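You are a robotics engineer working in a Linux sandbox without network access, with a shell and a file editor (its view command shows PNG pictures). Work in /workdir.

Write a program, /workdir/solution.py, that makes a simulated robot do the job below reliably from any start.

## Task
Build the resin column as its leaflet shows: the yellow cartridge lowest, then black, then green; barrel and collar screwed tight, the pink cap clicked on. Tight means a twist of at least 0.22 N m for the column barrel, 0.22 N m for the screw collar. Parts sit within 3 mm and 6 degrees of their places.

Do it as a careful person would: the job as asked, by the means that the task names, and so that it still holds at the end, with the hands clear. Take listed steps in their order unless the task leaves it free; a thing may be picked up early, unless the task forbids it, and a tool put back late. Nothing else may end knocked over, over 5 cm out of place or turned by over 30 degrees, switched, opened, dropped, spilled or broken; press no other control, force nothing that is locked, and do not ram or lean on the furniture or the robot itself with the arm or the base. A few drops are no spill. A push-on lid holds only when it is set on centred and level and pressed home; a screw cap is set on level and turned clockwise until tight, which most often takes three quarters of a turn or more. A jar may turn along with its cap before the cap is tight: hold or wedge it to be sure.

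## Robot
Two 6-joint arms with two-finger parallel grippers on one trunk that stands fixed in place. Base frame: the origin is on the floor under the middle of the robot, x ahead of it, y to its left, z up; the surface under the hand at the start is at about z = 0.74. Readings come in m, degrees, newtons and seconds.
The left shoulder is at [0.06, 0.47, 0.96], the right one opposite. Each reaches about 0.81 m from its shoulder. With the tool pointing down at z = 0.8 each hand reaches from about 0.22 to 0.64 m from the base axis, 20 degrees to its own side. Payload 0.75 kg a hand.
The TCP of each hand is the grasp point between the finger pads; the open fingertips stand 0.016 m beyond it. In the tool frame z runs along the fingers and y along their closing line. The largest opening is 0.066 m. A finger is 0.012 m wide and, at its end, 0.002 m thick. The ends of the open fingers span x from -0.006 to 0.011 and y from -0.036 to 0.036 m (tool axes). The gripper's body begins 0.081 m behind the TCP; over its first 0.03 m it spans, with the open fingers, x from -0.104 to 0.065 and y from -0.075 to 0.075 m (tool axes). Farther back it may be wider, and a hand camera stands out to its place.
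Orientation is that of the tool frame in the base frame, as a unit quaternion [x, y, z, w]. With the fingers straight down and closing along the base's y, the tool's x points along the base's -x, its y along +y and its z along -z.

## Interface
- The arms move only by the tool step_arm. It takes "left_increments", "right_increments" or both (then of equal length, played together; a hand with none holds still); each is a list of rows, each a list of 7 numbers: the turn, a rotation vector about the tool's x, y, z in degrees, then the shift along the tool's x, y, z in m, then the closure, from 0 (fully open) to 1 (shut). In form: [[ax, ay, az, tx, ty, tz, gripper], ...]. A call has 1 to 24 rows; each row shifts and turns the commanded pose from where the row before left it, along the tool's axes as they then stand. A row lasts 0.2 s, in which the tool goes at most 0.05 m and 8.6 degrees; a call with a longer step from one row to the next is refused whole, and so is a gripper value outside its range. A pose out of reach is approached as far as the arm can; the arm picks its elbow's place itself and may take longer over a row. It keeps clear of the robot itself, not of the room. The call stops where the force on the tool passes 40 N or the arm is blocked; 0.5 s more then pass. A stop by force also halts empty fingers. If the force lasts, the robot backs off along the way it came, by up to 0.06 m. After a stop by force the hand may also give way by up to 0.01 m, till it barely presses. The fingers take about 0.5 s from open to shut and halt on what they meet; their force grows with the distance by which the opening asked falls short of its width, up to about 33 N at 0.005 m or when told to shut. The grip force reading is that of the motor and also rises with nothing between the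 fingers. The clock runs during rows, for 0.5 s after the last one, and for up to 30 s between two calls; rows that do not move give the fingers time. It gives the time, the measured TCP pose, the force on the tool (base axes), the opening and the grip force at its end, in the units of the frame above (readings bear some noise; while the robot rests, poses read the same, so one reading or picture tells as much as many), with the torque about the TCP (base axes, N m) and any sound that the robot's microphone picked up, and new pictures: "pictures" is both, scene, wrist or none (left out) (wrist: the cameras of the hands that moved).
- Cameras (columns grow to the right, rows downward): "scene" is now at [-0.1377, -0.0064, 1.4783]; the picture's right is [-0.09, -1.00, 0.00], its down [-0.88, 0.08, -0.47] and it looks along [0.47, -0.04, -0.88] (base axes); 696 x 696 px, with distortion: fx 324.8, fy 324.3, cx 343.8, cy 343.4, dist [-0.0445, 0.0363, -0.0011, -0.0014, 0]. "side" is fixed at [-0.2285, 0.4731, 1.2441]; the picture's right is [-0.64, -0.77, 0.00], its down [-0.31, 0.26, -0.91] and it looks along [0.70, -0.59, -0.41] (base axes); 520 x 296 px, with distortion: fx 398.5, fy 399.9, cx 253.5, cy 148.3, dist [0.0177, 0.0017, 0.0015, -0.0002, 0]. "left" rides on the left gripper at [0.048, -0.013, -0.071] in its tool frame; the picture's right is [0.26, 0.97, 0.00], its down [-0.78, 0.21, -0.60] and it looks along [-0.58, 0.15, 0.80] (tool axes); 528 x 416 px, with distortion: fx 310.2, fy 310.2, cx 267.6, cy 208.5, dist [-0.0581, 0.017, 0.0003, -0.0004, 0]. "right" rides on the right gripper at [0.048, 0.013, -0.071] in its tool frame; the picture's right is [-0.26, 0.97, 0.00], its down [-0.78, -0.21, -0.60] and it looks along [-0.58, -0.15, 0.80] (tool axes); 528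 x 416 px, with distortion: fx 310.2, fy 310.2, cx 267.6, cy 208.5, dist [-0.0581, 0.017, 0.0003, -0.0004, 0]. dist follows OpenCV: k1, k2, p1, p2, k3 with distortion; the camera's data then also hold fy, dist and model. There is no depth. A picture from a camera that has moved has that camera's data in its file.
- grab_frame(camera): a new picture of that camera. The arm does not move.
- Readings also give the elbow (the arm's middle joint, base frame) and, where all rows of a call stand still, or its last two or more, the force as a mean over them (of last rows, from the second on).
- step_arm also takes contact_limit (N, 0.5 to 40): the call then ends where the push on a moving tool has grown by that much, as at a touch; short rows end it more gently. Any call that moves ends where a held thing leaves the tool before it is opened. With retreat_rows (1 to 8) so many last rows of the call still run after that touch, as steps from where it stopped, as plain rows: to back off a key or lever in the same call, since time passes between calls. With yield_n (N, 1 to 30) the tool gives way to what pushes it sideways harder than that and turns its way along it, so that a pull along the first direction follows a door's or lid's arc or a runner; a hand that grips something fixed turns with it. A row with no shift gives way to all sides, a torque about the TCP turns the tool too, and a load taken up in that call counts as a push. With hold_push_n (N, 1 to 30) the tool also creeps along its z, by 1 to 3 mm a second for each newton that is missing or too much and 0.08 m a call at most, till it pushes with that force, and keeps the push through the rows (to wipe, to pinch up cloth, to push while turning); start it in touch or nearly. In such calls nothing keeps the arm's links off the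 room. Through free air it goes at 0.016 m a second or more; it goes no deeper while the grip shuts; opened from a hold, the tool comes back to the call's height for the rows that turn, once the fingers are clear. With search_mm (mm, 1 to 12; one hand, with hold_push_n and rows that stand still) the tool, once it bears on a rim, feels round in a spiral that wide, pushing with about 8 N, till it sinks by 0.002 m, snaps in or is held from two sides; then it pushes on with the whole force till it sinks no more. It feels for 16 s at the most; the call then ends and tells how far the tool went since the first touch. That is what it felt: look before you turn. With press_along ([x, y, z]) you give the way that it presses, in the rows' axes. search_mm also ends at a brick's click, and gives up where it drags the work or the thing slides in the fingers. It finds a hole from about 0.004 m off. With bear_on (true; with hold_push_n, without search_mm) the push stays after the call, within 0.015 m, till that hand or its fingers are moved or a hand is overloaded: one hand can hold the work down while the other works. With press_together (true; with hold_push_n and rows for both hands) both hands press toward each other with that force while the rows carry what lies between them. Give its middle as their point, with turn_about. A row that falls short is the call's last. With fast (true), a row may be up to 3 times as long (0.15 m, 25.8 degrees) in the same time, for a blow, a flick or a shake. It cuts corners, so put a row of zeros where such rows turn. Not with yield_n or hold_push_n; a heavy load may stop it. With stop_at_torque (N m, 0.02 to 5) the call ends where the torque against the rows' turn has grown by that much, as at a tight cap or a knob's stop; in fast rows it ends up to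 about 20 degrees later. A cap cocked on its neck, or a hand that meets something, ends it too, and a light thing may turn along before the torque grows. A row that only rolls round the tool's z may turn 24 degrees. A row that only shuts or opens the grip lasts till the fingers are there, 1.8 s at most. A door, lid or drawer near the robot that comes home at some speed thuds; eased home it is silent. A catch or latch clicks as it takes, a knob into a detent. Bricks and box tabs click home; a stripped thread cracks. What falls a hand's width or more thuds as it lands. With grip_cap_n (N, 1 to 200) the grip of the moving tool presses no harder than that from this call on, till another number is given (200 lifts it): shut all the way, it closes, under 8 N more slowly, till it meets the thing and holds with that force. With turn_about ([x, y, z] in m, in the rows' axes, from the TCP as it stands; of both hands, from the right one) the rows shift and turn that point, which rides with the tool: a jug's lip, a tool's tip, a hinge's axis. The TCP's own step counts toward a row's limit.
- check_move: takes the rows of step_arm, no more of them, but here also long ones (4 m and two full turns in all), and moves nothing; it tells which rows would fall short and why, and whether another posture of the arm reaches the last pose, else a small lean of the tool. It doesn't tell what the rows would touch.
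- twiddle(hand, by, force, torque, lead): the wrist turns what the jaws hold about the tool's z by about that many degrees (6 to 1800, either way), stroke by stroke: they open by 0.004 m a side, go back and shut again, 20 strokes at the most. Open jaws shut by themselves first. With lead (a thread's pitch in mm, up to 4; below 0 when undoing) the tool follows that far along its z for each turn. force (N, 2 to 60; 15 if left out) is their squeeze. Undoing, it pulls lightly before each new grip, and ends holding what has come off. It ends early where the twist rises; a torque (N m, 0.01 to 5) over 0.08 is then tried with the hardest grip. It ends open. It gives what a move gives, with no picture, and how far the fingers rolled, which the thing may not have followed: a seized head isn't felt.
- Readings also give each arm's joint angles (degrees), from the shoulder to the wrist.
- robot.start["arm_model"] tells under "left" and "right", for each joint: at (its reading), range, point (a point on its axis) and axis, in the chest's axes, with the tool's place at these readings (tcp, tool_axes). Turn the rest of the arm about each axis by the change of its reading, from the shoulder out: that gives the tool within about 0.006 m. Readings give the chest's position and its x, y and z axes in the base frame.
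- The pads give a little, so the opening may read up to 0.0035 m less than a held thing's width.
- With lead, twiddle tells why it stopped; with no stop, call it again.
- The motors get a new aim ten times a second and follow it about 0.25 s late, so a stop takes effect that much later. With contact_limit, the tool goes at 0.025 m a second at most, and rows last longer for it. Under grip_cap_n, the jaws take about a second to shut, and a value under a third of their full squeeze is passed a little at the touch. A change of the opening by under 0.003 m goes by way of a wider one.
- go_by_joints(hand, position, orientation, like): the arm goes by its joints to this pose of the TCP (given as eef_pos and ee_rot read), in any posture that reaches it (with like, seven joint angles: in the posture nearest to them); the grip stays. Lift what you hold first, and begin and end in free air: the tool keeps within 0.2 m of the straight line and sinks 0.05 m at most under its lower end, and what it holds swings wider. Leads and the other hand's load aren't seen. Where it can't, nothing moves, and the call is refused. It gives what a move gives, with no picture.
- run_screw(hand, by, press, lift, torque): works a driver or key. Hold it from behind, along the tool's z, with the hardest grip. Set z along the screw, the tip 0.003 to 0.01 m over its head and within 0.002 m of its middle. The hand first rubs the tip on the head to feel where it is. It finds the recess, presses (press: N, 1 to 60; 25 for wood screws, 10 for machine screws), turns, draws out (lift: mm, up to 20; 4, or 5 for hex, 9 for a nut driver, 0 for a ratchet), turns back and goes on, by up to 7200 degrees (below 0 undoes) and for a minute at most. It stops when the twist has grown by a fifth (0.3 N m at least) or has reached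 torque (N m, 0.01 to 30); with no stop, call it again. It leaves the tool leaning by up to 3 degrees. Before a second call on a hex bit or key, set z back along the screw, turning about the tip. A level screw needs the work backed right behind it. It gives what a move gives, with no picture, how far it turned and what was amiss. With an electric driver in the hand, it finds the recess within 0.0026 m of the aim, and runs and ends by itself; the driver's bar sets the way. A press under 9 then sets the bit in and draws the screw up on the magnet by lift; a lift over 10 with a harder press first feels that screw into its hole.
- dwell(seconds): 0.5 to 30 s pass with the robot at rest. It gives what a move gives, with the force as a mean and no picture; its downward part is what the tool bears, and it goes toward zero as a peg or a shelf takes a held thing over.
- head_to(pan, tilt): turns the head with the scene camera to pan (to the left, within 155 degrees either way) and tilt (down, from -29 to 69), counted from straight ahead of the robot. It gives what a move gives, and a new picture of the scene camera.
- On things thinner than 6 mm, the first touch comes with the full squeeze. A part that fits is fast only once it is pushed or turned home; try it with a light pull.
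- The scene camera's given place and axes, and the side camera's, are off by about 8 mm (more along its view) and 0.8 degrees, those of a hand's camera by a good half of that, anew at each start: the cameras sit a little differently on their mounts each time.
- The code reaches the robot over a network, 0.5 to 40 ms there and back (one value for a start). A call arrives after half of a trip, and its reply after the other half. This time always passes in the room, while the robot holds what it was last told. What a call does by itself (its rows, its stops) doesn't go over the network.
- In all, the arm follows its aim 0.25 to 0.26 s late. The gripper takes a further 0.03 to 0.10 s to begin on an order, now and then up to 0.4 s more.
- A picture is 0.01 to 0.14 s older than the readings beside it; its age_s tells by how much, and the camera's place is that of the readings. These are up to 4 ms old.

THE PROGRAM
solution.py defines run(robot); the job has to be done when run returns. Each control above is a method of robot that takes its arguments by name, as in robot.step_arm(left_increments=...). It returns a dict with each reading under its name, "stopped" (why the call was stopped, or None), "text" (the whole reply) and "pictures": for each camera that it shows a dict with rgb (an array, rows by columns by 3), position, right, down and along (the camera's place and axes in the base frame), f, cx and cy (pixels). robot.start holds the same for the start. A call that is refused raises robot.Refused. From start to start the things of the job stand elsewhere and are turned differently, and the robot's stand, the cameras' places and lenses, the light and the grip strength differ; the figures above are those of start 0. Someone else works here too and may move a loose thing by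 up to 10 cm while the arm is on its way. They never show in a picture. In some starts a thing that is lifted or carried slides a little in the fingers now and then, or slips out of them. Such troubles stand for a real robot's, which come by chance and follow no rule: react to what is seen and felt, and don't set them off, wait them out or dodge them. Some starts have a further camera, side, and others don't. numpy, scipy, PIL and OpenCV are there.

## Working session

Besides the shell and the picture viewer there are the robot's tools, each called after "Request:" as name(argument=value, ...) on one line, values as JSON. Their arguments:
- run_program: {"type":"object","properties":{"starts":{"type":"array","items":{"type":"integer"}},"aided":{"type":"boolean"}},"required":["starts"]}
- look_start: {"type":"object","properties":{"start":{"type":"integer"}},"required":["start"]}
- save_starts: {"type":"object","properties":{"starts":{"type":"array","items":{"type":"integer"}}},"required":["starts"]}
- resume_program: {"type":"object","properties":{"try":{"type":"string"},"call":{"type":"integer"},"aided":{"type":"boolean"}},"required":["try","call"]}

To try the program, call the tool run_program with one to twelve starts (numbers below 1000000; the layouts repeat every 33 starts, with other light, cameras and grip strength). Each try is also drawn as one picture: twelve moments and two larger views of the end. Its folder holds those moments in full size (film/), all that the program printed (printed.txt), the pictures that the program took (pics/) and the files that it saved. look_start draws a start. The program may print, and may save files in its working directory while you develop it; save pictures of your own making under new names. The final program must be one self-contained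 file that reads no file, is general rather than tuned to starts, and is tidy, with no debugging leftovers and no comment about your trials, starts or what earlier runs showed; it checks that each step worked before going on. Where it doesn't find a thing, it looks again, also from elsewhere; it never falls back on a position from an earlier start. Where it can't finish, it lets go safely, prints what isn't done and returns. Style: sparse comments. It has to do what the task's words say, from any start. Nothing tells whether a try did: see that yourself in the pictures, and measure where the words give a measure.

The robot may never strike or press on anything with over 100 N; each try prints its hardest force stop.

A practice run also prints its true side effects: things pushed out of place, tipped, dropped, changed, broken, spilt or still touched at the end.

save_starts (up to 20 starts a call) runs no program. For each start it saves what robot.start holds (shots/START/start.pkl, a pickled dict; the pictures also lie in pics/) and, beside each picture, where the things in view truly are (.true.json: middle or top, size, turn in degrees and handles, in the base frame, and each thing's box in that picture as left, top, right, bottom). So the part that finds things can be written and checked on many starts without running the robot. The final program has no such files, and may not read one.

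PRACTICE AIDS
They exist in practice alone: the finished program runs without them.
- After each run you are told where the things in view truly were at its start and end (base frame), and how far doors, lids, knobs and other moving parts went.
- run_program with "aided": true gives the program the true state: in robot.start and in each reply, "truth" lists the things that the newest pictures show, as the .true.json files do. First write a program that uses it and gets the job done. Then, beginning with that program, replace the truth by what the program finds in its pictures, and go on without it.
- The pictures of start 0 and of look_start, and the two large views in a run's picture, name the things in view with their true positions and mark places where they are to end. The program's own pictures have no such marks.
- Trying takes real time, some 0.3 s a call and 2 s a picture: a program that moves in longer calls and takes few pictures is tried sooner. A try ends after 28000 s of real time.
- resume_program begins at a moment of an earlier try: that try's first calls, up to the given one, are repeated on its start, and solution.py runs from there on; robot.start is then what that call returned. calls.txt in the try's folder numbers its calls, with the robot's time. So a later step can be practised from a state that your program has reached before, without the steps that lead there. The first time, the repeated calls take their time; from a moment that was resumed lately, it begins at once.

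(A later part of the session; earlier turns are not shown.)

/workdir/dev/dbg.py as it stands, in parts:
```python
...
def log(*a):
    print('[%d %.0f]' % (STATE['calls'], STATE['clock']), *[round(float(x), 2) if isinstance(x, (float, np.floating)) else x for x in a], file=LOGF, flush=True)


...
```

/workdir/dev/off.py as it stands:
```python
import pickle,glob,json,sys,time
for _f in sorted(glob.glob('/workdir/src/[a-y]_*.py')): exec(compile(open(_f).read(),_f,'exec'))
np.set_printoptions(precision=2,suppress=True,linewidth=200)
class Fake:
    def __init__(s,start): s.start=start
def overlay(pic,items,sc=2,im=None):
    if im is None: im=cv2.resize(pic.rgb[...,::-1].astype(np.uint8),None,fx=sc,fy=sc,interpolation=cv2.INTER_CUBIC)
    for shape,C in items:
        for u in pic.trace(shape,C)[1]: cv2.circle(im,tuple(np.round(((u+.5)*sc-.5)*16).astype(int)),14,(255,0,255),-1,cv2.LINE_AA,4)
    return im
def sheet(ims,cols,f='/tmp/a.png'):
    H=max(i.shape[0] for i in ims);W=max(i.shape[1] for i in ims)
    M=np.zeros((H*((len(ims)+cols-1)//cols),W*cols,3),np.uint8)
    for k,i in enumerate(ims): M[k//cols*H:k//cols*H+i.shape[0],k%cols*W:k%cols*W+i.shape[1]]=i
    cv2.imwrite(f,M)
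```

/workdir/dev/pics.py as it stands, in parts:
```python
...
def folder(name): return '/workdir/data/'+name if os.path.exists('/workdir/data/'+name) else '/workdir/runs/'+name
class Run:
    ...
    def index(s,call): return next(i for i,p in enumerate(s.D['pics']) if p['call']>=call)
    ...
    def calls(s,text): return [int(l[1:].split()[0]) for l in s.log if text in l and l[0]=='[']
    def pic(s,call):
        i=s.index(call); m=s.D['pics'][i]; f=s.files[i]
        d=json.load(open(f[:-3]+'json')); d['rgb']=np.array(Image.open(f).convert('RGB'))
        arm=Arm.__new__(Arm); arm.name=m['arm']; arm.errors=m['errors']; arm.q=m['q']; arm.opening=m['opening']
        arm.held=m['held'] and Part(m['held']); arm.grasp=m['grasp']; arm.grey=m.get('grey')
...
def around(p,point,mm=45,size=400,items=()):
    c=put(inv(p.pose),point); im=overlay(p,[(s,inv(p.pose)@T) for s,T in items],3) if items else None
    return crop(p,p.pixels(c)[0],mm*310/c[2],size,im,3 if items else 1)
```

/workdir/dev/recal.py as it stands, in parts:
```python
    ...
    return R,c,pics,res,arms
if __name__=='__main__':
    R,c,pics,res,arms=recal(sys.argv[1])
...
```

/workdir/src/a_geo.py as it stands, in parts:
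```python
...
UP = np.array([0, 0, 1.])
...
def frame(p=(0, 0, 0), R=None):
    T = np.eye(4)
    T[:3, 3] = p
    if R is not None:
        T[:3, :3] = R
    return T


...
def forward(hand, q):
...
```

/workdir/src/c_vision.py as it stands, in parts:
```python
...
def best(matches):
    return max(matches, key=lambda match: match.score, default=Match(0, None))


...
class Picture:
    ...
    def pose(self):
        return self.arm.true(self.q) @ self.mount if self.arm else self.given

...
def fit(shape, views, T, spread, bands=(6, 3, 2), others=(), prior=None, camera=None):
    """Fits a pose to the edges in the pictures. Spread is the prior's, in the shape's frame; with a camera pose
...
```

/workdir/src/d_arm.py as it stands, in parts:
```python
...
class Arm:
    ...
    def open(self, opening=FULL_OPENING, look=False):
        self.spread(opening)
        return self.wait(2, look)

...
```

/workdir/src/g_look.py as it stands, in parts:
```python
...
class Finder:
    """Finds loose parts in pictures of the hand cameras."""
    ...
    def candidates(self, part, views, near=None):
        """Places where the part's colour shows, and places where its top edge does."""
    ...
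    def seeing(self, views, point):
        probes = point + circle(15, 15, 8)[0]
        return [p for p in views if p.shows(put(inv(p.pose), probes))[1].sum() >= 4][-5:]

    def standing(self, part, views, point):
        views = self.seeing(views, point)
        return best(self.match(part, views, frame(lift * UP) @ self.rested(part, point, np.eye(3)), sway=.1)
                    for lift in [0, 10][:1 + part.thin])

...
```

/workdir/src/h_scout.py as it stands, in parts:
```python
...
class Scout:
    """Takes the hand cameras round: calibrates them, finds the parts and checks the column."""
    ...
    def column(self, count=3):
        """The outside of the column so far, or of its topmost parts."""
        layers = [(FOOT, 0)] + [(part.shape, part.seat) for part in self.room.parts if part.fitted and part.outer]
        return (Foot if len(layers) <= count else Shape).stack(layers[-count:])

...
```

```bash
cd /workdir && cat > /tmp/m6.py <<'EOF'
exec(open('/workdir/dev/pics.py').read())
R=Run('032_start109'); P=R.D['pics']
ov=[R.pic(P[i]['call']) for i in (2,9,10,11,12,15,22,23,24,25)]
room=R.room(36); part=room.by['column barrel']; F=Finder(room)
print(np.round(F.candidates(part,ov)))
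pt=np.array([304,138,748.])
for d in ([0,0,0],[3,3,0],[-3,3,0],[6,0,0],[0,-6,0]):
    m=F.standing(part,ov,pt+d); print(round(m.score,2),m.pose[:3,3])
V=F.seeing(ov,pt); print(len(V))
T=F.standing(part,ov,pt).pose
ims=[around(p,pt+50*UP,90,330,[(part.shape,T)]) for p in V]
p=R.pic(38); ims.append(around(p,np.array([657,-15,784]),90,330,[(part.shape,R.room(41).by['column barrel'].pose)]))
sheet(ims,3)
EOF
python /tmp/m6.py; sed -n '/PLAN column head/,/SETBACK/p' data/032_start112/log.txt | head -24 | cut -c1-190
```

```text
[[[ 637.  -23.  740.]
  [ 537. -124.  748.]
  [ 542.  -26.  748.]
  [ 638. -216.  740.]]

 [[ 303.  142.  748.]
  [ 442.  -57.  748.]
  [ 240.  231.  740.]
  [ 466.  351.  748.]]]
0.56 [303.46 139.09 747.9 ]
0.42 [305.91 139.79 746.97]
0.24 [302.71 140.72 742.51]
0.35 [306.88 138.11 747.25]
0.44 [303.17 135.91 748.64]
5
[256 637] PLAN column head  left cost 5 tilt 10 az -45 turn -44 sweep 0 none
[257 640] seen column head 0.65 [373.3  20.3 770. ] tilt 0.1 [ 2.25 -0.8   0.42] T[373, 17, 769] t0 z[748, 790] y-80.0 @257
[258 642] seen column head 0.43 [373.3  20.3 769.8] tilt 0.2 [ 0.07 -0.   -0.17] T[373, 17, 769] t0 z[748, 790] y-80.0 @258
[260 646] settle True 1 [-0.    1.23 -0.13]
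[261 648] shut 15 [ 0.03 -0.47 -0.12] open 11.8
[262 650] gauge [-0.83  0.17  1.11  0.11 -0.42 -0.  ] 0.72/0.74 z 21.3 open 11.8 T[373, 18, 789] t0 z[768, 810] y-80.0 @262
[263 654] gauge [-0.01 -0.09  0.25 -0.1  -0.12 -0.  ] 0.73/0.73 z 172.5 open 11.8 T[469, 72, 941] t1 z[920, 962] y-79.0 @263
[264 656] gauge [-0.03  0.    0.15  0.03 -0.14 -0.  ] 0.70/0.70 z 163.5 open 11.8 T[470, 72, 932] t1 z[910, 953] y-79.0 @264
[264 656] align [0.75 0.54 0.19] 0.58
[275 669] settle False 10 [-0.13  0.1   1.78]
[276 669] gauge [ 2.82  0.03  0.62  0.24 -6.89  0.02] 0.55/0.69 z 163.0 open 11.8 T[470, 71, 931] t5 z[907, 954] y-79.0 @276
[284 680] settle True 7 [ 0.79 -1.01 -0.41]
[285 681] gauge [ 1.85 -0.02 -0.6  -0.22 -3.22 -0.  ] 0.47/0.67 z 159.0 open 11.8 T[471, 70, 927] t3 z[905, 950] y-78.0 @285
[296 694] settle False 10 [-1.04  0.96  0.35]
[297 695] gauge [ 3.46 -0.17  0.32 -0.4  -7.3  -0.04] 0.46/0.58 z 161.2 open 11.8 T[468, 73, 930] t8 z[905, 954] y-79.0 @297
[297 695] hover 160.5 [  1.33  -1.56 161.2   -5.41   5.66]
[298 696] SETBACK the column head has shifted in the fingers
```

View /tmp/a.png

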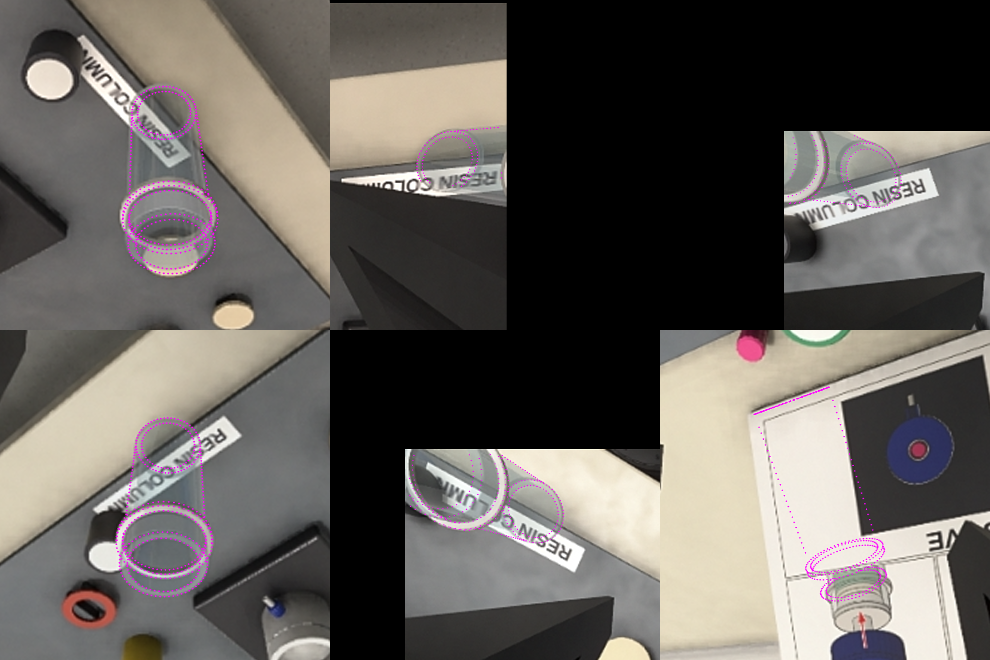

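```bash
cd /workdir && cat > /tmp/m7.py <<'EOF'
exec(open('/workdir/dev/pics.py').read())
R=Run('032_start112'); m=R.D['pics'][R.index(264)]; m2=R.D['pics'][R.index(276)]
g=m2['grasp']; e=m['errors']
for p in R.D['plays']:
    if 263<=p['call']<=298:
        f=lambda q: (forward(p['arm'],q+e)@g)[:3,3]-m['foot'][:3,3]
        print(p['call'],p['by'],'at',f(p['q1']),'aim',f(p['targets'][0]),f(p['targets'][-1]),'q',p['q1'],'lag',p['q1']-p['targets'][-1])
ims=[]
for c in (264,276,285,297,298):
    p=R.pic(c); ims.append(around(p,m['foot'][:3,3]+170*UP,45,330))
sheet(ims,3)
EOF
python /tmp/m7.py | cut -c1-220
```

```text
Traceback (most recent call last):
  File "/tmp/m7.py", line 7, in <module>
    print(p['call'],p['by'],'at',f(p['q1']),'aim',f(p['targets'][0]),f(p['targets'][-1]),'q',p['q1'],'lag',p['q1']-p['targets'][-1])
                                 ~^^^^^^^^^
  File "/tmp/m7.py", line 6, in <lambda>
    f=lambda q: (forward(p['arm'],q+e)@g)[:3,3]-m['foot'][:3,3]
                                  ~^~
ValueError: operands could not be broadcast together with shapes (6,) (12,) 
```

View /tmp/a.png

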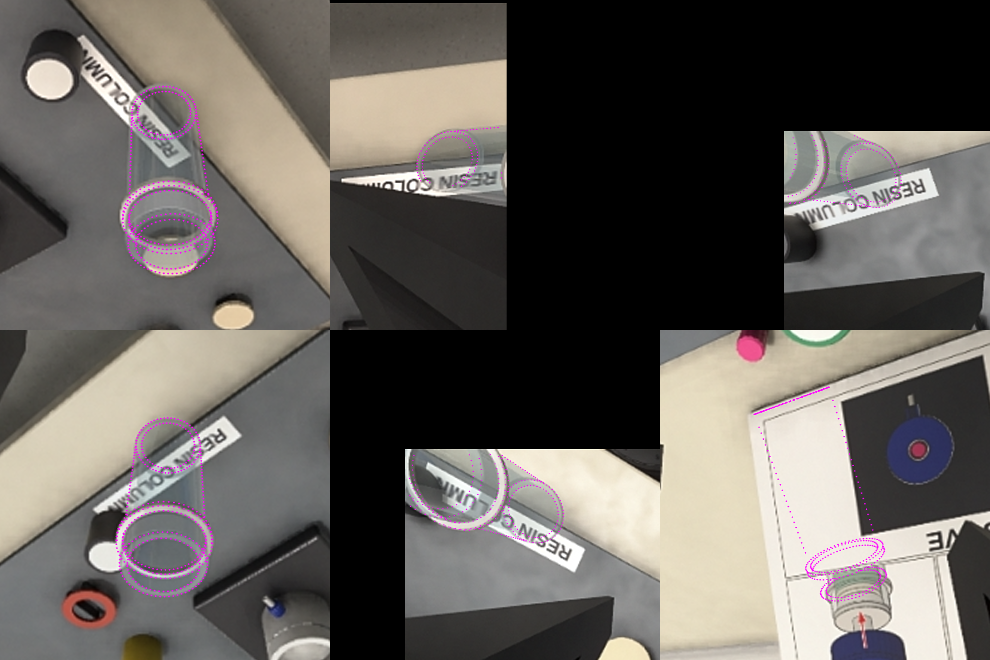

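```bash
cd /workdir && sed -i "s/q+e)/q+e[:6])/" /tmp/m7.py && python /tmp/m7.py | sed 's/  */ /g' | cut -c1-200
```

```text
263 follow at [ 0.08 1.45 172.65] aim [-13.99 -7.81 168.33] [ -0.09 -0.03 173.39] q [-45.25 51.38 38.08 1.73 80.11 -3.76] lag [ 0.09 0.02 0.09 0.06 0.13 -0.06]
264 follow at [ 0.74 1.62 163.64] aim [ -0.11 1.46 157.57] [ 0.82 0.55 163.34] q [-45.21 51.39 39.79 1.75 78.28 -3.4 ] lag [ 0.07 -0.23 0.35 -0. -0.12 0.23]
265 follow at [ 1.27 0.83 161.66] aim [ 0.9 -0.88 157.22] [ 0.75 0.54 160.69] q [-45.23 51.67 39.66 1.75 78.13 -3.43] lag [ 0.04 -0.12 0.04 0.03 -0.06 0.19]
266 settle at [ 0.91 0.64 161.92] aim [ -0.91 0.16 153.74] [ 0.46 0.62 160.66] q [-45.25 52.05 38.89 1.72 78.87 -3.43] lag [ 0.03 0.3 -0.8 -0.01 0.68 0.19]
267 settle at [ 2. -0.29 161.85] aim [ 2.26 -0.9 153.7 ] [ 2.77 -1.39 161.05] q [-45.28 51.91 39.21 1.81 78.23 -3.44] lag [-0.01 -0.28 0.33 0.08 0.04 0.18]
268 settle at [ 0.95 0.37 159.2 ] aim [ -0.31 1.06 165.12] [ 0.61 0.18 160.72] q [-45.25 51.96 39.59 1.66 78.11 -3.44] lag [ 0.06 0.15 0.01 -0.06 -0.08 0.18]
269 settle at [ 0.81 0.46 158.52] aim [ -0.19 1.77 165.68] [ 0.69 0.92 160.65] q [-45.28 52.09 39.46 1.73 78.26 -3.48] lag [-0.03 0.35 -0.24 -0. 0.07 0.15]
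270 settle at [ 1.4 0.06 157.67] aim [ 0.12 1.12 166.41] [ 0.94 0.33 160.73] q [-45.28 51.89 40.03 1.77 77.54 -3.5 ] lag [-0.01 0.06 0.49 0.04 -0.65 0.12]
271 settle at [ -1.66 2.79 158.39] aim [ -2.24 3.16 166.7 ] [ -1.3 2.26 160.35] q [-45.26 51.26 40.98 1.68 77.69 -3.47] lag [ 0.03 -0.16 0.66 -0.05 -0.5 0.15]
272 settle at [ -1.46 2.77 160.79] aim [ 0.4 1.12 157.06] [ -0.63 2.11 160.44] q [-45.25 51.27 40.49 1.67 78.16 -3.44] lag [ 0.01 -0.22 0.33 -0.05 -0.03 0.18]
273 settle at [ 1.83 -0.28 162.13] aim [ 2.32 -0.7 156.75] [ 0.77 0.78 160.67] q [-45.27 51.69 39.56 1.75 77.94 -3.43] lag [-0.01 -0.08 -0.1 0.02 -0.25 0.19]
274 settle at [ -0.41 1.68 159.42] aim [ -0.64 1.72 159.49] [ -0.07 1.16 160.57] q [-45.25 51.71 39.96 1.67 78.24 -3.45] lag [ 0.03 0.07 0.08 -0.05 0.05 0.18]
275 settle at [ 0.61 0.64 162.47] aim [ 2.21 -0.6 156.22] [ 1.03 0.53 160.73] q [-45.27 51.69 39.47 1.71 78.41 -3.46] lag [-0.02 -0.13 -0.1 -0.01 0.22 0.16]
277 follow at [ -2.53 2.83 162.66] aim [ -1.69 1.99 155.44] [ -1.35 2.51 160.42] q [-45.25 60.11 23.6 1.5 92.7 -3.4 ] lag [-0.07 -0.54 0.59 0.01 -0.14 0.12]
278 settle at [ -1.81 3. 162.84] aim [ -0.54 3.43 155.23] [ -1.81 2.87 160.4 ] q [-45.19 60.78 22.29 1.52 93.59 -3.57] lag [-0. 0.23 -0.9 0.03 0.75 -0.05]
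279 settle at [ 0.86 0.62 159.87] aim [ 1.31 -0.19 154.52] [ 0.8 0.3 160.46] q [-45.12 61.21 22.05 1.39 92.83 -3.53] lag [ 0.07 0.04 0.04 -0.1 -0. -0.01]
280 settle at [ -1.13 2.53 156.54] aim [ -2.04 3.75 165.22] [ -1.08 2.83 160.41] q [-45.17 60.85 23.37 1.52 92.44 -3.59] lag [-0.04 0.21 0.35 0.03 -0.4 -0.07]
281 settle at [ -2.44 3.71 161.68] aim [ -3.46 4.4 166.45] [ -2.61 3.58 160.39] q [-45.18 60.77 22.54 1.53 93.61 -3.57] lag [ 0.01 0.4 -1. 0.04 0.77 -0.05]
282 settle at [ 0.76 0.67 164.95] aim [ 1.28 -0.22 155.52] [ 0.84 0.2 160.46] q [-45.15 61.25 21.01 1.44 93.74 -3.53] lag [ 0.05 0.05 -0.97 -0.05 0.9 -0.01]
283 settle at [ 0.89 0.44 165.59] aim [ 0.03 1.48 157.56] [ 1.46 0.11 160.49] q [-45.19 61. 21.37 1.54 93.42 -3.57] lag [-0.03 -0.28 -0.44 0.05 0.59 -0.05]
284 settle at [ -0.56 1.5 160. ] aim [ -2.21 3.08 149.56] [ 0.24 0.73 160.47] q [-45.21 61.05 22.34 1.51 93.02 -3.6 ] lag [-0.01 -0.01 0.1 0.02 0.18 -0.08]
286 follow at [ -5.88 7.3 161.7 ] aim [ -5.21 5.3 155.75] [ -6.53 7.52 161.28] q [-45.26 64.38 15.7 1.76 99.7 -3.59] lag [ 0.01 0.59 -1.21 0.05 0.68 -0.01]
287 settle at [ 0.14 1.99 163.95] aim [ -0.5 1.47 155.89] [ -0.79 1.75 161.13] q [-45.2 65.88 12.32 1.71 100.04 -3.66] lag [ 0.09 0.58 -1.68 -0.01 1.03 -0.07]
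288 settle at [ -0.4 2.02 158.84] aim [ -1.66 0.85 165.54] [ 0.42 0.9 161.12] q [-45.26 65.35 14.36 1.76 98.7 -3.75] lag [ 0.01 -0.23 0.9 0.04 -0.31 -0.16]
289 settle at [ -3.35 4.46 164.69] aim [ -5.23 6.04 166.54] [ -3.72 4.59 161.23] q [-45.27 64.47 14.93 1.72 99.36 -3.65] lag [ 0.01 -0.07 -0.54 0.01 0.35 -0.06]
290 settle at [ -1.93 3.21 163.64] aim [ -1.93 3.06 154.97] [ -1.63 2.78 161.16] q [-45.27 65.66 12.83 1.73 100.27 -3.72] lag [ 0.01 0.61 -1.65 0.01 1.26 -0.13]
291 settle at [ 0.42 0.63 160.27] aim [ -0.81 1.96 151.11] [ 1.06 0.16 161.09] q [-45.28 65.43 13.91 1.69 98.65 -3.62] lag [-0. -0.34 0.81 -0.02 -0.36 -0.04]
292 settle at [ -3.95 5.16 161.17] aim [ -5.48 6.64 165.73] [ -3.7 4.93 161.24] q [-45.29 64.56 15.44 1.79 99.17 -3.77] lag [-0.03 0.07 -0.12 0.07 0.16 -0.19]
293 settle at [ -2.21 3.53 164.75] aim [ -2.67 3.41 155.49] [ -2.39 3.14 161.19] q [-45.26 64.76 14.35 1.72 99.4 -3.73] lag [ 0.04 -0.15 -0.42 -0. 0.39 -0.15]
294 settle at [ -1.55 2.93 158.12] aim [ -2.01 3.19 153.96] [ -1.51 2.71 161.16] q [-45.3 65.4 14.41 1.83 99. -3.63] lag [-0.03 0.32 -0.02 0.11 -0.01 -0.04]
295 settle at [ -3.2 4.44 162.65] aim [ -3.98 4.45 166.42] [ -3. 3.51 161.19] q [-45.33 64.17 15.89 1.88 98.64 -3.66] lag [-0.01 -0.6 0.88 0.16 -0.37 -0.07]
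296 settle at [ -3.69 4.75 161.58] aim [ -4.16 4.37 155.61] [ -4.2 4.4 161.24] q [-45.3 64.91 14.69 1.79 99.57 -3.63] lag [ 0.03 0.41 -0.86 0.08 0.56 -0.04]
298 follow at [-21.06 20.94 151.5 ] aim [-20.93 20.75 143.71] [-19.49 20.28 152.94] q [-45.49 71.8 3.87 2.16 111.7 -3.63] lag [-0.08 -2.41 5.18 0.02 -2.41 -0.03]
```

View /tmp/a.png

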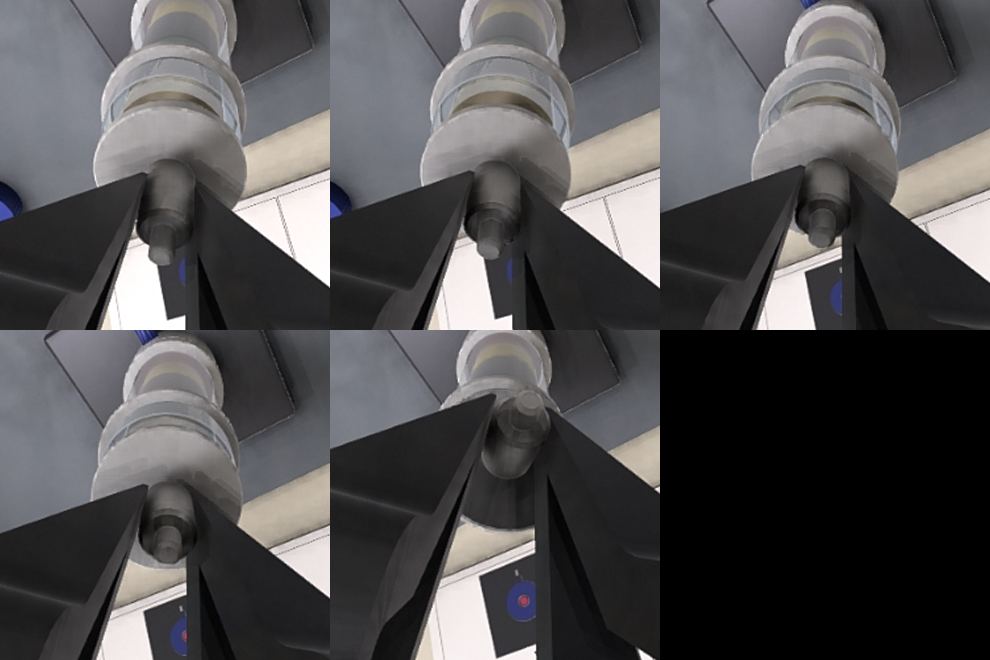

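```bash
cd /workdir && cat > dev/hov.py <<'EOF'
import sys,glob,re,numpy as np,collections
S=collections.defaultdict(list)
for pre in sys.argv[1:]:
  for f in sorted(glob.glob('/workdir/data/%s*/log.txt'%pre)):
    L=open(f).read().split('\n'); part=None; cur=None
    for l in L:
        m=re.search(r'PLAN (\w+ \w+)',l)
        if m: part=m.group(1); cur=None
        if '] align' in l: cur=dict(settles=0,fails=0,swing=0,stirs=0,start=int(l[1:].split()[0]),run=f.split('/')[3]); prev=''; continue
        if cur is None: continue
        m=re.search(r'settle (\w+) (\d+)',l)
        if m: cur['settles']+=int(m.group(2)); cur['fails']+=m.group(1)=='False'
        m=re.search(r'gauge \[(.*?)\]',l)
        if m:
            v=np.array(m.group(1).split(),float)
            if 'settle' in prev: cur['swing']=max(cur['swing'],abs(v[4]))
            else: cur['stirs']+=1
        prev=l
        if 'let go' in l or 'entered' in l or 'SETBACK' in l or 'firm' in l:
            cur['ok']='SETBACK' not in l; S[part].append(cur); cur=None
for p,v in S.items():
    a=lambda k: np.array([c[k] for c in v])
    print('%-18s n %d ok %d settles mean %.1f max %d fails %d swing>2: %d stirs'%(p,len(v),a('ok').sum(),a('settles').mean(),a('settles').max(),a('fails').sum(),(a('swing')>2).sum()),np.bincount(a('stirs')))
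EOF
python dev/hov.py 029 031 032; sed -n '/PLAN green cartridge/,$p' data/032_start105/log.txt | grep -v "shut\|survey\|column \[" | sed 's/ z\[[0-9, ]*\] y[-0-9.]*//; s/  */ /g' | cut -c1-140 | head -48
```

```text
large frit         n 20 ok 20 settles mean 7.5 max 25 fails 9 swing>2: 2 stirs [20]
seal ring          n 20 ok 20 settles mean 5.9 max 15 fails 6 swing>2: 0 stirs [20]
column barrel      n 19 ok 19 settles mean 8.5 max 25 fails 7 swing>2: 0 stirs [19]
yellow cartridge   n 19 ok 19 settles mean 2.2 max 7 fails 0 swing>2: 0 stirs [ 0 14  5]
black cartridge    n 19 ok 19 settles mean 3.2 max 13 fails 1 swing>2: 0 stirs [ 0 14  5]
green cartridge    n 21 ok 18 settles mean 4.2 max 16 fails 2 swing>2: 1 stirs [ 0 13  5  0  0  0  0  0  0  0  0  0  3]
small frit         n 18 ok 18 settles mean 6.4 max 10 fails 8 swing>2: 1 stirs [18]
column head        n 18 ok 17 settles mean 7.1 max 27 fails 6 swing>2: 1 stirs [ 1 15  2]
screw collar       n 18 ok 18 settles mean 4.6 max 10 fails 3 swing>2: 0 stirs [ 0 16  2]
luer cap           n 27 ok 27 settles mean 2.9 max 9 fails 0 swing>2: 0 stirs [ 0 17  8  2]
[232 641] PLAN green cartridge right cost 33 tilt 35 az 60 turn 47 sweep 0 none
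[234 650] seen green cartridge 0.67 [589.9 -61.1 762. ] tilt 0.2 [-1.59 1.22 -0.55] T[591, -62, 763] t0 @234
[235 652] seen green cartridge 0.65 [589.7 -61.3 762.4] tilt 0.4 [-0.12 -0.28 0.37] T[591, -62, 763] t0 @235
[242 661] settle True 6 [-1.6 -0.29 -0.22]
[244 664] gauge [ 0.66 -0.34 0.91 -0.47 -0.18 0. ] 0.72/0.72 z 19.8 open 30.7 T[589, -63, 783] t1 @244
[245 668] gauge [-0.14 0.04 0.02 0.02 0.05 -0. ] 0.78/0.78 z 171.2 open 30.7 T[514, 23, 934] t0 @245
[246 670] gauge [ 0.02 0. -0.02 0.03 0.02 -0. ] 0.78/0.79 z 163.8 open 30.7 T[517, 23, 926] t1 @246
[246 670] align [-0.2 0.45 -0.06] 0.26
[255 681] settle True 8 [-1.26 -0.65 -0.07]
[256 682] gauge [-0.56 0.42 0.47 1.15 0.97 -0. ] 0.77/0.77 z 160.9 open 30.5 T[515, 23, 923] t1 @256
[258 685] settle True 1 [-0.82 0.26 -0.51]
[259 686] gauge [-0.07 0.03 0.02 0.08 0.1 -0. ] 0.77/0.77 z 160.4 open 30.5 T[515, 23, 922] t0 @259
[259 686] hover 160.5 [ -1.69 -0.28 160.36 0.04 0.09]
[260 687] gauge [-0.15 0.02 0.02 0.05 0.41 0. ] 0.75/0.75 z 160.3 open 30.5 T[516, 24, 922] t0 @260
[261 691] gauge [-0.29 0.31 0.51 0.62 0.49 -0. ] 0.75/0.75 z 160.9 open 30.7 T[516, 24, 923] t1 @261
[262 694] gauge [-0.52 0.08 0.66 0.2 0.52 -0. ] 0.76/0.76 z 160.3 open 30.7 T[516, 23, 923] t0 @262
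[263 696] gauge [-0.05 0.02 0.02 0.01 0.04 -0. ] 0.75/0.76 z 162.1 open 30.7 T[517, 24, 924] t0 @263
[264 698] settle True 0 [-0.17 -0. -0.05]
[265 698] gauge [-0.1 -0.03 0.01 -0.08 0.26 0. ] 0.76/0.76 z 160.6 open 30.7 T[517, 24, 923] t0 @265
[265 698] hover 160.5 [ 0.08 0.19 160.6 -0.03 0.17]
[266 700] gauge [-0.23 -0.04 0.02 -0.07 0.64 0. ] 0.77/0.78 z 160.1 open 30.7 T[518, 25, 922] t0 @266
[267 704] gauge [-0.11 -0.04 0.01 -0.08 0.26 0. ] 0.78/0.78 z 161.6 open 30.6 T[516, 23, 924] t0 @267
[268 708] gauge [-0.23 -0.03 0.03 -0.08 0.53 0. ] 0.79/0.79 z 160.9 open 30.6 T[517, 23, 923] t0 @268
[269 709] gauge [-0.03 -0.01 0. -0.03 0.04 0. ] 0.80/0.80 z 161.3 open 30.6 T[516, 24, 923] t0 @269
[270 711] settle True 0 [-0.51 0.61 -0.07]
[271 712] gauge [-0.11 -0.02 0.02 -0.06 0.24 0. ] 0.80/0.80 z 160.6 open 30.6 T[517, 24, 923] t0 @271
[271 712] hover 160.5 [ -0.57 0.51 160.55 0.01 0.14]
[272 713] gauge [-0.34 0.05 0.42 0.2 0.68 0. ] 0.79/0.79 z 160.2 open 30.7 T[517, 24, 922] t0 @272
[273 717] gauge [-0.34 -0.02 0.08 -0.12 0.68 0. ] 0.77/0.77 z 160.9 open 30.6 T[517, 24, 923] t0 @273
[274 720] gauge [-0.25 -0.11 0.4 -0.04 0.5 0. ] 0.79/0.79 z 160.4 open 30.6 T[515, 23, 923] t0 @274
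[275 722] gauge [-0.06 0.01 0.02 -0.01 0.03 0. ] 0.79/0.79 z 161.9 open 30.6 T[516, 23, 924] t0 @275
[275 722] SETBACK the green cartridge does not go in
[275 722] PUT AWAY green cartridge
[278 732] let go green cartridge
[283 746] inspect green cartridge none 116:0.13 115:0.14 119:0.13 121:0.16 123:0.12 130:0.06 134:0.11 133:0.10 136:0.07 139:0.07 144:0.06 14
[283 746] LOCATE green cartridge
[288 770] closely green cartridge [ 491. -114. 756.] 0.60 [ 489.6 -114.6 761.8] tilt 0.9 T[492, -116, 763] t0 @288
[288 770] place green cartridge [ 489.4 -114.5 762.6] tilt 0.0 T[492, -116, 763] t0 @288
[288 770] PLAN green cartridge right cost 40 tilt 35 az 0 turn 47 sweep 0 none
[290 782] seen green cartridge 0.64 [ 489.2 -115.1 761.7] tilt 0.6 [-0.32 -0.62 -0.85] T[492, -116, 763] t0 @290
[291 784] seen green cartridge 0.65 [ 489. -115. 761.9] tilt 1.1 [-0.33 0.15 0.17] T[492, -116, 763] t0 @291
[292 787] settle True 0 [-0.33 0.16 0.99]
[294 791] gauge [ 0.13 -0.15 0.44 -0.04 -0.11 -0. ] 0.81/0.81 z 22.9 open 31.0 T[491, -116, 786] t0 @294
[295 795] gauge [-0.2 0.02 -0.14 -0.02 0.2 0. ] 0.75/0.75 z 174.7 open 30.6 T[516, 22, 937] t1 @295
[296 798] gauge [ 0.01 0.01 -0.01 0.03 -0.02 -0. ] 0.77/0.78 z 164.1 open 30.6 T[516, 22, 926] t1 @296
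[296 798] align [-0.3 -0.18 0.15] 0.24
[302 805] settle True 5 [-0.26 0.25 -0.32]
[303 806] gauge [-0.03 -0. 0.01 0.01 0.02 -0. ] 0.79/0.79 z 160.2 open 30.6 T[517, 24, 923] t1 @303
```

```bash
cd /workdir && cat > dev/realign.py <<'EOF'
exec(open('/workdir/dev/pics.py').read())
def cases(names):
    for n in names:
        R=Run(n); P=R.D['pics']
        for c in R.calls('] align'):
            i=R.index(c); room=R.room(c); V=[R.pic(P[j]['call']) for j in (i-1,i)]
            name=P[i]['held']; shape=Scout(None,[],room).column(2 if name=='luer cap' else 1)
            yield n,c,name,room,V,shape
if __name__=='__main__':
    N=[n for n in sorted(os.listdir('data')) if n[:3] in ('031','032')]; sc=[]
    for n,c,name,room,V,shape in cases(N):
        foot=room.foot
        for k in (1,2): a,foot=fit(shape,V[:k],foot,[1.5,1.5,.3,.05,.05,.3],(5,3,2),prior=room.foot)
        b,T=best(fit(shape,V,frame([x,y,0])@room.foot,[3,3,.3,.05,.05,.3],(4,3,2),prior=room.foot) for x in (-3,0,3) for y in (-3,0,3))
        d=(T-foot)[:3,3]; sc.append((a,b))
        if np.linalg.norm(d)>.4 or b<.42: print(n,c,name,V[0].arm.name,'%.2f -> %.2f'%(a,b),d,(T-room.foot)[:3,3])
    print(len(sc),np.percentile(sc,[0,5,25,50],axis=0))
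EOF
python dev/realign.py
```

```text
031_start100 323 screw collar right 0.46 -> 0.52 [-0.03 -2.05 -0.07] [ 0.58 -2.64 -0.  ]
031_start107 206 green cartridge left 0.54 -> 0.49 [ 0.19 -0.31 -0.19] [-0.39  0.62 -0.18]
031_start107 286 screw collar left 0.68 -> 0.60 [ 0.02 -0.51 -0.05] [-0.3   0.72  0.07]
032_start101 168 black cartridge left 0.40 -> 0.41 [-0.62  0.35 -0.13] [ 0.04 -0.13  0.02]
032_start101 235 screw collar left 0.61 -> 0.50 [0.49 0.82 0.02] [-0.01  2.2   0.01]
032_start101 288 luer cap left 0.47 -> 0.45 [ 0.32 -0.27  0.09] [-0.11  0.17  0.24]
032_start102 184 black cartridge left 0.57 -> 0.52 [ 0.35 -0.3  -0.06] [-0.28  0.73 -0.03]
032_start102 239 small frit left 0.53 -> 0.52 [ 0.33 -0.28 -0.11] [-0.23  0.75 -0.02]
032_start104 244 screw collar left 0.49 -> 0.49 [1.05 1.49 0.16] [0.46 2.39 0.03]
032_start105 246 green cartridge right 0.26 -> 0.47 [ 2.48 -2.55 -0.31] [ 2.28 -2.1  -0.37]
032_start105 296 green cartridge right 0.24 -> 0.48 [ 2.78 -1.57 -0.34] [ 2.49 -1.75 -0.2 ]
032_start105 347 green cartridge right 0.25 -> 0.52 [ 2.86 -0.6   0.01] [ 2.38 -0.77  0.02]
032_start105 439 small frit left 0.66 -> 0.47 [ 1.22 -0.81 -0.44] [-0.35  0.25 -0.16]
032_start105 499 screw collar right 0.51 -> 0.43 [-1.13 -4.27 -0.25] [-0.6  -3.22 -0.15]
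032_start106 168 black cartridge left 0.53 -> 0.50 [-0.55  0.53  0.04] [-0.22  0.27  0.12]
032_start108 252 small frit left 0.49 -> 0.47 [ 0.3 -0.3 -0.1] [-0.03  0.68  0.01]
032_start108 300 screw collar left 0.52 -> 0.54 [ 0.75  0.92 -0.02] [0.48 2.66 0.05]
032_start112 119 column barrel left 0.65 -> 0.65 [-0.53  0.37  0.13] [ 0.57 -0.07  0.17]
032_start112 241 small frit left 0.47 -> 0.44 [ 1.45 -0.54 -0.04] [2.44 0.01 0.13]
032_start112 336 screw collar left 0.44 -> 0.43 [-1.7  -0.56 -0.11] [-2.13  0.87 -0.12]
032_start112 575 luer cap left 0.42 -> 0.42 [-0.03  0.01  0.01] [ 0.66 -0.03  0.55]
032_start113 310 screw collar right 0.45 -> 0.53 [-0.06  2.54  0.06] [-0.17  3.07  0.08]
032_start114 367 screw collar right 0.48 -> 0.40 [-0.85 -0.9  -0.12] [0.25 0.14 0.05]
032_start115 234 small frit left 0.42 -> 0.66 [-1.24  0.67  0.18] [-2.78  0.83  0.2 ]
032_start115 274 screw collar right 0.43 -> 0.46 [ 1.01  0.16 -0.04] [ 1.84  0.11 -0.03]
032_start115 360 luer cap right 0.57 -> 0.52 [-0.57 -0.47 -0.06] [ 0.7  -2.1   0.65]
032_start99 267 yellow cartridge right 0.62 -> 0.58 [ 0.24  0.42 -0.28] [ 0.41 -0.86 -0.08]
144 [[0.24 0.4 ]
 [0.44 0.46]
 [0.54 0.52]
 [0.6  0.58]]
```

```bash
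cd /workdir && cat > /tmp/m8.py <<'EOF'
__name__='x'
exec(open('/workdir/dev/realign.py').read())
ims=[]
for n,c,name,room,V,shape in cases(['032_start105','032_start113','031_start100']):
    if name!='screw collar' and c!=246: continue
    foot=room.foot
    for k in (1,2): a,foot=fit(shape,V[:k],foot,[1.5,1.5,.3,.05,.05,.3],(5,3,2),prior=room.foot)
    for cnt in (1,2):
        sh=Scout(None,[],room).column(cnt)
        M=sorted((fit(sh,V,frame([x,y,0])@room.foot,[3,3,.3,.05,.05,.3],(4,3,2),prior=room.foot) for x in (-3,0,3) for y in (-3,0,3)),key=lambda m:-m.score)
        print(n,c,name,cnt,'%.2f'%a,(foot-room.foot)[:2,3],' '.join('%.2f%s'%(m.score,(m.pose-room.foot)[:2,3].round(1)) for m in M[::2]))
    ims+=[around(p,room.foot[:3,3]+160*UP,50,330,[(shape,foot)]) for p in V]
sheet(ims,4)
EOF
python /tmp/m8.py; for r in 032_start105 032_start113 031_start100; do sed -n '/PLAN screw collar/,/firm/p' data/$r/log.txt | grep "align\|hover\|entered\|sunk" | cut -c1-100; done
```

```text
032_start105 246 green cartridge 1 0.26 [-0.2   0.45] 0.47[ 2.3 -2.1] 0.37[ 0.3 -3.1] 0.25[-0.2  0.3] 0.23[-2.2 -0.2] 0.12[-2.7  2.6]
032_start105 246 green cartridge 2 0.26 [-0.2   0.45] 0.47[ 2.3 -2.1] 0.37[ 0.3 -3.1] 0.25[-0.2  0.3] 0.23[-2.2 -0.2] 0.12[-2.7  2.6]
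032_start105 499 screw collar 1 0.51 [0.53 1.05] 0.43[-0.6 -3.2] 0.38[2.3 3.4] 0.28[-2.2 -2.7] 0.20[-2.7  0.2] 0.16[-3.   2.9]
032_start105 499 screw collar 2 0.51 [0.53 1.05] 0.44[ 0.1 -0.4] 0.31[2.9 3.1] 0.27[-2.5 -2.7] 0.23[ 2.7 -0.1] 0.21[-2.2  2.7]
032_start113 310 screw collar 1 0.45 [-0.11  0.53] 0.53[-0.2  3.1] 0.34[-2.   3.3] 0.32[ 0.1 -3.6] 0.25[-2.4  0.4] 0.19[ 2.5 -2.8]
032_start113 310 screw collar 2 0.45 [-0.11  0.53] 0.55[-0.   2.9] 0.29[ 0.2 -3.5] 0.27[-3.  3.] 0.27[2.6 0.1] 0.19[ 2.4 -2.8]
031_start100 323 screw collar 1 0.46 [ 0.61 -0.59] 0.52[ 0.6 -2.6] 0.34[ 1.5 -0.2] 0.26[ 1.8 -2.8] 0.21[-1.8 -2.9] 0.14[-2.5 -0.1]
031_start100 323 screw collar 2 0.46 [ 0.61 -0.59] 0.52[ 0.5 -2.6] 0.29[2.2 2.8] 0.27[-0.1  2.8] 0.23[-2.5 -0.2] 0.19[-2.7  2.6]
[499 1228] align [0.53 1.05 0.1 ] 0.51
[511 1242] hover 168.5 [ -0.68  -0.08 169.72  -0.36   0.16]
[512 1244] entered 167 [ -1.09  -1.55 164.07  -0.07   0.48]
[524 1257] hover 163.5 [ -0.56   0.19 167.1   -0.43   0.03]
[525 1259] entered 162 [ -0.39  -1.76 153.74  -0.03   0.19]
[526 1260] sunk 149.5 [ -0.14  -1.62 151.88  -0.27   0.14] F[-3.9, -4.5, 2.4] M[0.19, -0.06, -0.03] 
[310 756] align [-0.11  0.53  0.02] 0.45
[312 759] hover 168.5 [  0.41  -0.43 168.14  -0.05  -0.08]
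[313 761] entered 167 [ -1.3    0.76 161.69   0.51  -4.1 ]
[317 766] hover 163.5 [ -0.16  -0.09 162.15  -0.09   0.24]
[318 768] entered 162 [ -0.01   0.35 159.17  -0.24   0.08]
[320 772] sunk 149.5 [ -0.13   0.95 151.87  -0.25  -0.24] F[5.8, 5.7, 5.1] M[-0.16, 0.06, 0.06] roll
[323 829] align [ 0.61 -0.59  0.06] 0.46
[332 839] hover 168.5 [ -0.37   0.63 168.26   0.02  -0.12]
[333 840] entered 167 [  0.15  -0.91 163.62  -0.4    0.48]
[340 849] hover 163.5 [ -0.12   0.17 163.69  -0.27   0.08]
[341 850] entered 162 [  0.18  -1.41 157.86   0.19   0.34]
[343 854] sunk 149.5 [ -0.25  -0.77 151.98  -0.13   0.18] F[-7.6, -5.2, -4.4] M[0.1, -0.08, -0.03] r
```

View /tmp/a.png

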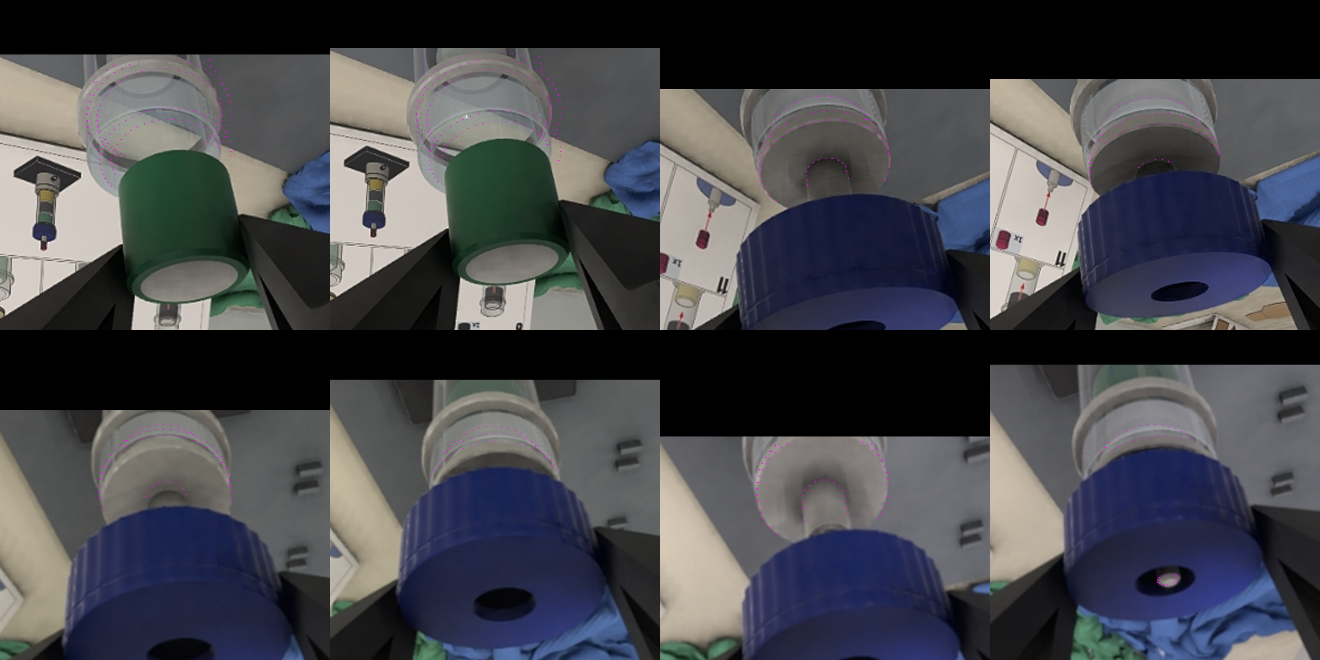

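```bash
cd /workdir && cat > /tmp/m9.py <<'EOF'
__name__='x'
exec(open('/workdir/dev/realign.py').read())
import collections
E=collections.defaultdict(list); logs={}
for n,c,name,room,V,shape in cases([n for n in sorted(os.listdir('data')) if n[:3] in ('029','031','032')]):
    L=logs.setdefault(n,open(folder(n)+'/log.txt').read().split('\n'))
    i=next(k for k,l in enumerate(L) if l.startswith('[%d '%c) and '] align' in l)
    al=np.array(re.search(r'align \[(.*?)\]',L[i]).group(1).split(),float)
    tgt=None
    for l in L[i+1:]:
        if 'SETBACK' in l or 'let go' in l: break
        m=re.search(r'(?:sunk|stroke) [\d.]+ \[(.*?)\]',l)
        if m: tgt=al[:2]+np.array(m.group(1).split(),float)[:2]
        if m and 'sunk' in l and name!='screw collar': break
    row=[]
    for cnt in (1,2):
        sh=Scout(None,[],room).column(cnt+(name=='luer cap')); foot=room.foot; sc=[]
        for k in (1,2):
            a,foot=best(fit(sh,V[:k],frame([x,y,0])@foot,[2.5,2.5,.3,.05,.05,.3],(3,2),prior=room.foot) for x,y in product(range(-4,5,2),repeat=2)); sc.append(a)
        row.append(((foot-room.foot)[:2,3],min(sc)))
    if tgt is not None: E[name].append([np.linalg.norm(al[:2]-tgt)]+[np.linalg.norm(r[0]-tgt) for r in row]+[r[1] for r in row])
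    if np.linalg.norm(row[0][0]-al[:2])>1 or row[0][1]<.36: print(n,c,name,'old',al[:2],'new',*row,'entered',tgt)
for k,v in E.items(): v=np.array(v); print(k,len(v),'mean',v[:,:3].mean(0),'max',v[:,:3].max(0),'min score',v[:,3:].min(0))
EOF
python /tmp/m9.py 2>&1 | sed 's/np.float64//g; s/array//g; s/\(0\.[0-9][0-9]\)[0-9]*/\1/g' | cut -c1-190
```

```text
029_start64 352 screw collar old [ 0.65 -1.14] new (([ 3.95, -1.8 ]), (0.49)) (([ 1.09, -0.28]), (0.44)) entered [ 0.2  -0.31]
031_start100 214 black cartridge old [ 0.37 -0.35] new (([ 1.44, -1.84]), (0.47)) (([ 1.56, -1.92]), (0.44)) entered [-0.5  -0.16]
031_start100 323 screw collar old [ 0.61 -0.59] new (([ 0.59, -2.62]), (0.52)) (([ 0.55, -2.53]), (0.52)) entered [ 1.77 -1.87]
032_start104 244 screw collar old [-0.59  0.9 ] new (([0.61, 1.66]), (0.61)) (([0.59, 1.73]), (0.58)) entered [-0.49  0.9 ]
032_start105 246 green cartridge old [-0.2   0.45] new (([ 1.55, -2.11]), (0.57)) (([ 1.55, -2.11]), (0.57)) entered None
032_start105 296 green cartridge old [-0.3  -0.18] new (([ 1.96, -1.71]), (0.53)) (([ 1.96, -1.71]), (0.53)) entered None
032_start105 347 green cartridge old [-0.48 -0.17] new (([ 1.95, -1.37]), (0.51)) (([ 1.95, -1.37]), (0.51)) entered None
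032_start112 336 screw collar old [-0.43  1.43] new (([-1.7 ,  1.22]), (0.42)) (([-0.22,  1.43]), (0.56)) entered [-2.23  2.08]
032_start113 310 screw collar old [-0.11  0.53] new (([-0.12,  1.76]), (0.51)) (([0.07, 1.92]), (0.58)) entered [-1.38  0.45]
032_start115 234 small frit old [-1.54  0.16] new (([-2.65,  0.76]), (0.57)) (([-2.66,  0.76]), (0.56)) entered None
032_start99 384 screw collar old [ 0.1  -0.41] new (([ 0.14, -1.75]), (0.52)) (([ 0.34, -1.57]), (0.52)) entered [ 1.4  -0.56]
column barrel 19 mean [1.97 1.98 1.98] max [11.02 11.02 11.02] min score [0.51 0.51]
yellow cartridge 19 mean [0.46 0.46 0.44] max [0.85 0.86 0.8 ] min score [0.47 0.47]
black cartridge 19 mean [0.46 0.62 0.64] max [1.05 2.56 2.71] min score [0.41 0.41]
green cartridge 18 mean [0.49 0.5  0.5 ] max [0.76 0.78 0.78] min score [0.47 0.45]
column head 17 mean [0.6  0.56 0.57] max [1.22 1.14 1.14] min score [0.49 0.47]
screw collar 18 mean [1.08 1.42 1.39] max [1.91 4.03 2.15] min score [0.43 0.45]
luer cap 27 mean [0.78 0.76 0.77] max [1.64 1.61 1.69] min score [0.42 0.43]
```

```bash
cd /workdir && cat > /tmp/m10.py <<'EOF'
exec(open('/workdir/dev/pics.py').read())
R=Run('032_start112')
for p in R.D['plays']:
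    if 264<=p['call']<=275:
        j=np.array(p['joints']); print(p['call'],'q',p['q1'][[1,2,4]],'read',j[[1,3,5]],'lead',p['targets'][0][[1,2,4]],'final',p['targets'][-1][[1,2,4]])
EOF
python /tmp/m10.py
```

```text
264 q [51.39 39.79 78.28] read [40.2 50.9 78.4] lead [52.3  39.24 78.78] final [51.62 39.44 78.4 ]
265 q [51.67 39.66 78.13] read [40.4 50.9 78.2] lead [52.29 39.38 78.06] final [51.79 39.62 78.19]
266 q [52.05 38.89 78.87] read [40.7 50.3 78.8] lead [52.45 39.69 78.19] final [51.75 39.69 78.19]
267 q [51.91 39.21 78.23] read [40.8 50.2 78.5] lead [52.92 38.88 78.19] final [52.18 38.88 78.19]
268 q [51.96 39.59 78.11] read [40.8 50.7 78.2] lead [51.11 40.02 78.19] final [51.81 39.58 78.19]
269 q [52.09 39.46 78.26] read [40.8 50.8 78.2] lead [50.98 40.14 78.19] final [51.75 39.7  78.19]
270 q [51.89 40.03 77.54] read [40.8 51.  77.8] lead [51.   39.98 78.19] final [51.83 39.55 78.19]
271 q [51.26 40.98 77.69] read [40.1 52.  77.9] lead [50.49 40.81 78.19] final [51.42 40.32 78.19]
272 q [51.27 40.49 78.16] read [40.1 51.5 78.4] lead [52.11 39.7  78.19] final [51.5  40.17 78.19]
273 q [51.69 39.56 77.94] read [40.5 50.7 78. ] lead [52.55 38.99 78.19] final [51.77 39.66 78.19]
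274 q [51.71 39.96 78.24] read [40.5 51.2 78.2] lead [51.65 40.08 78.19] final [51.65 39.89 78.19]
275 q [51.69 39.47 78.41] read [40.5 50.5 78.6] lead [52.59 39.01 78.19] final [51.82 39.56 78.19]
```

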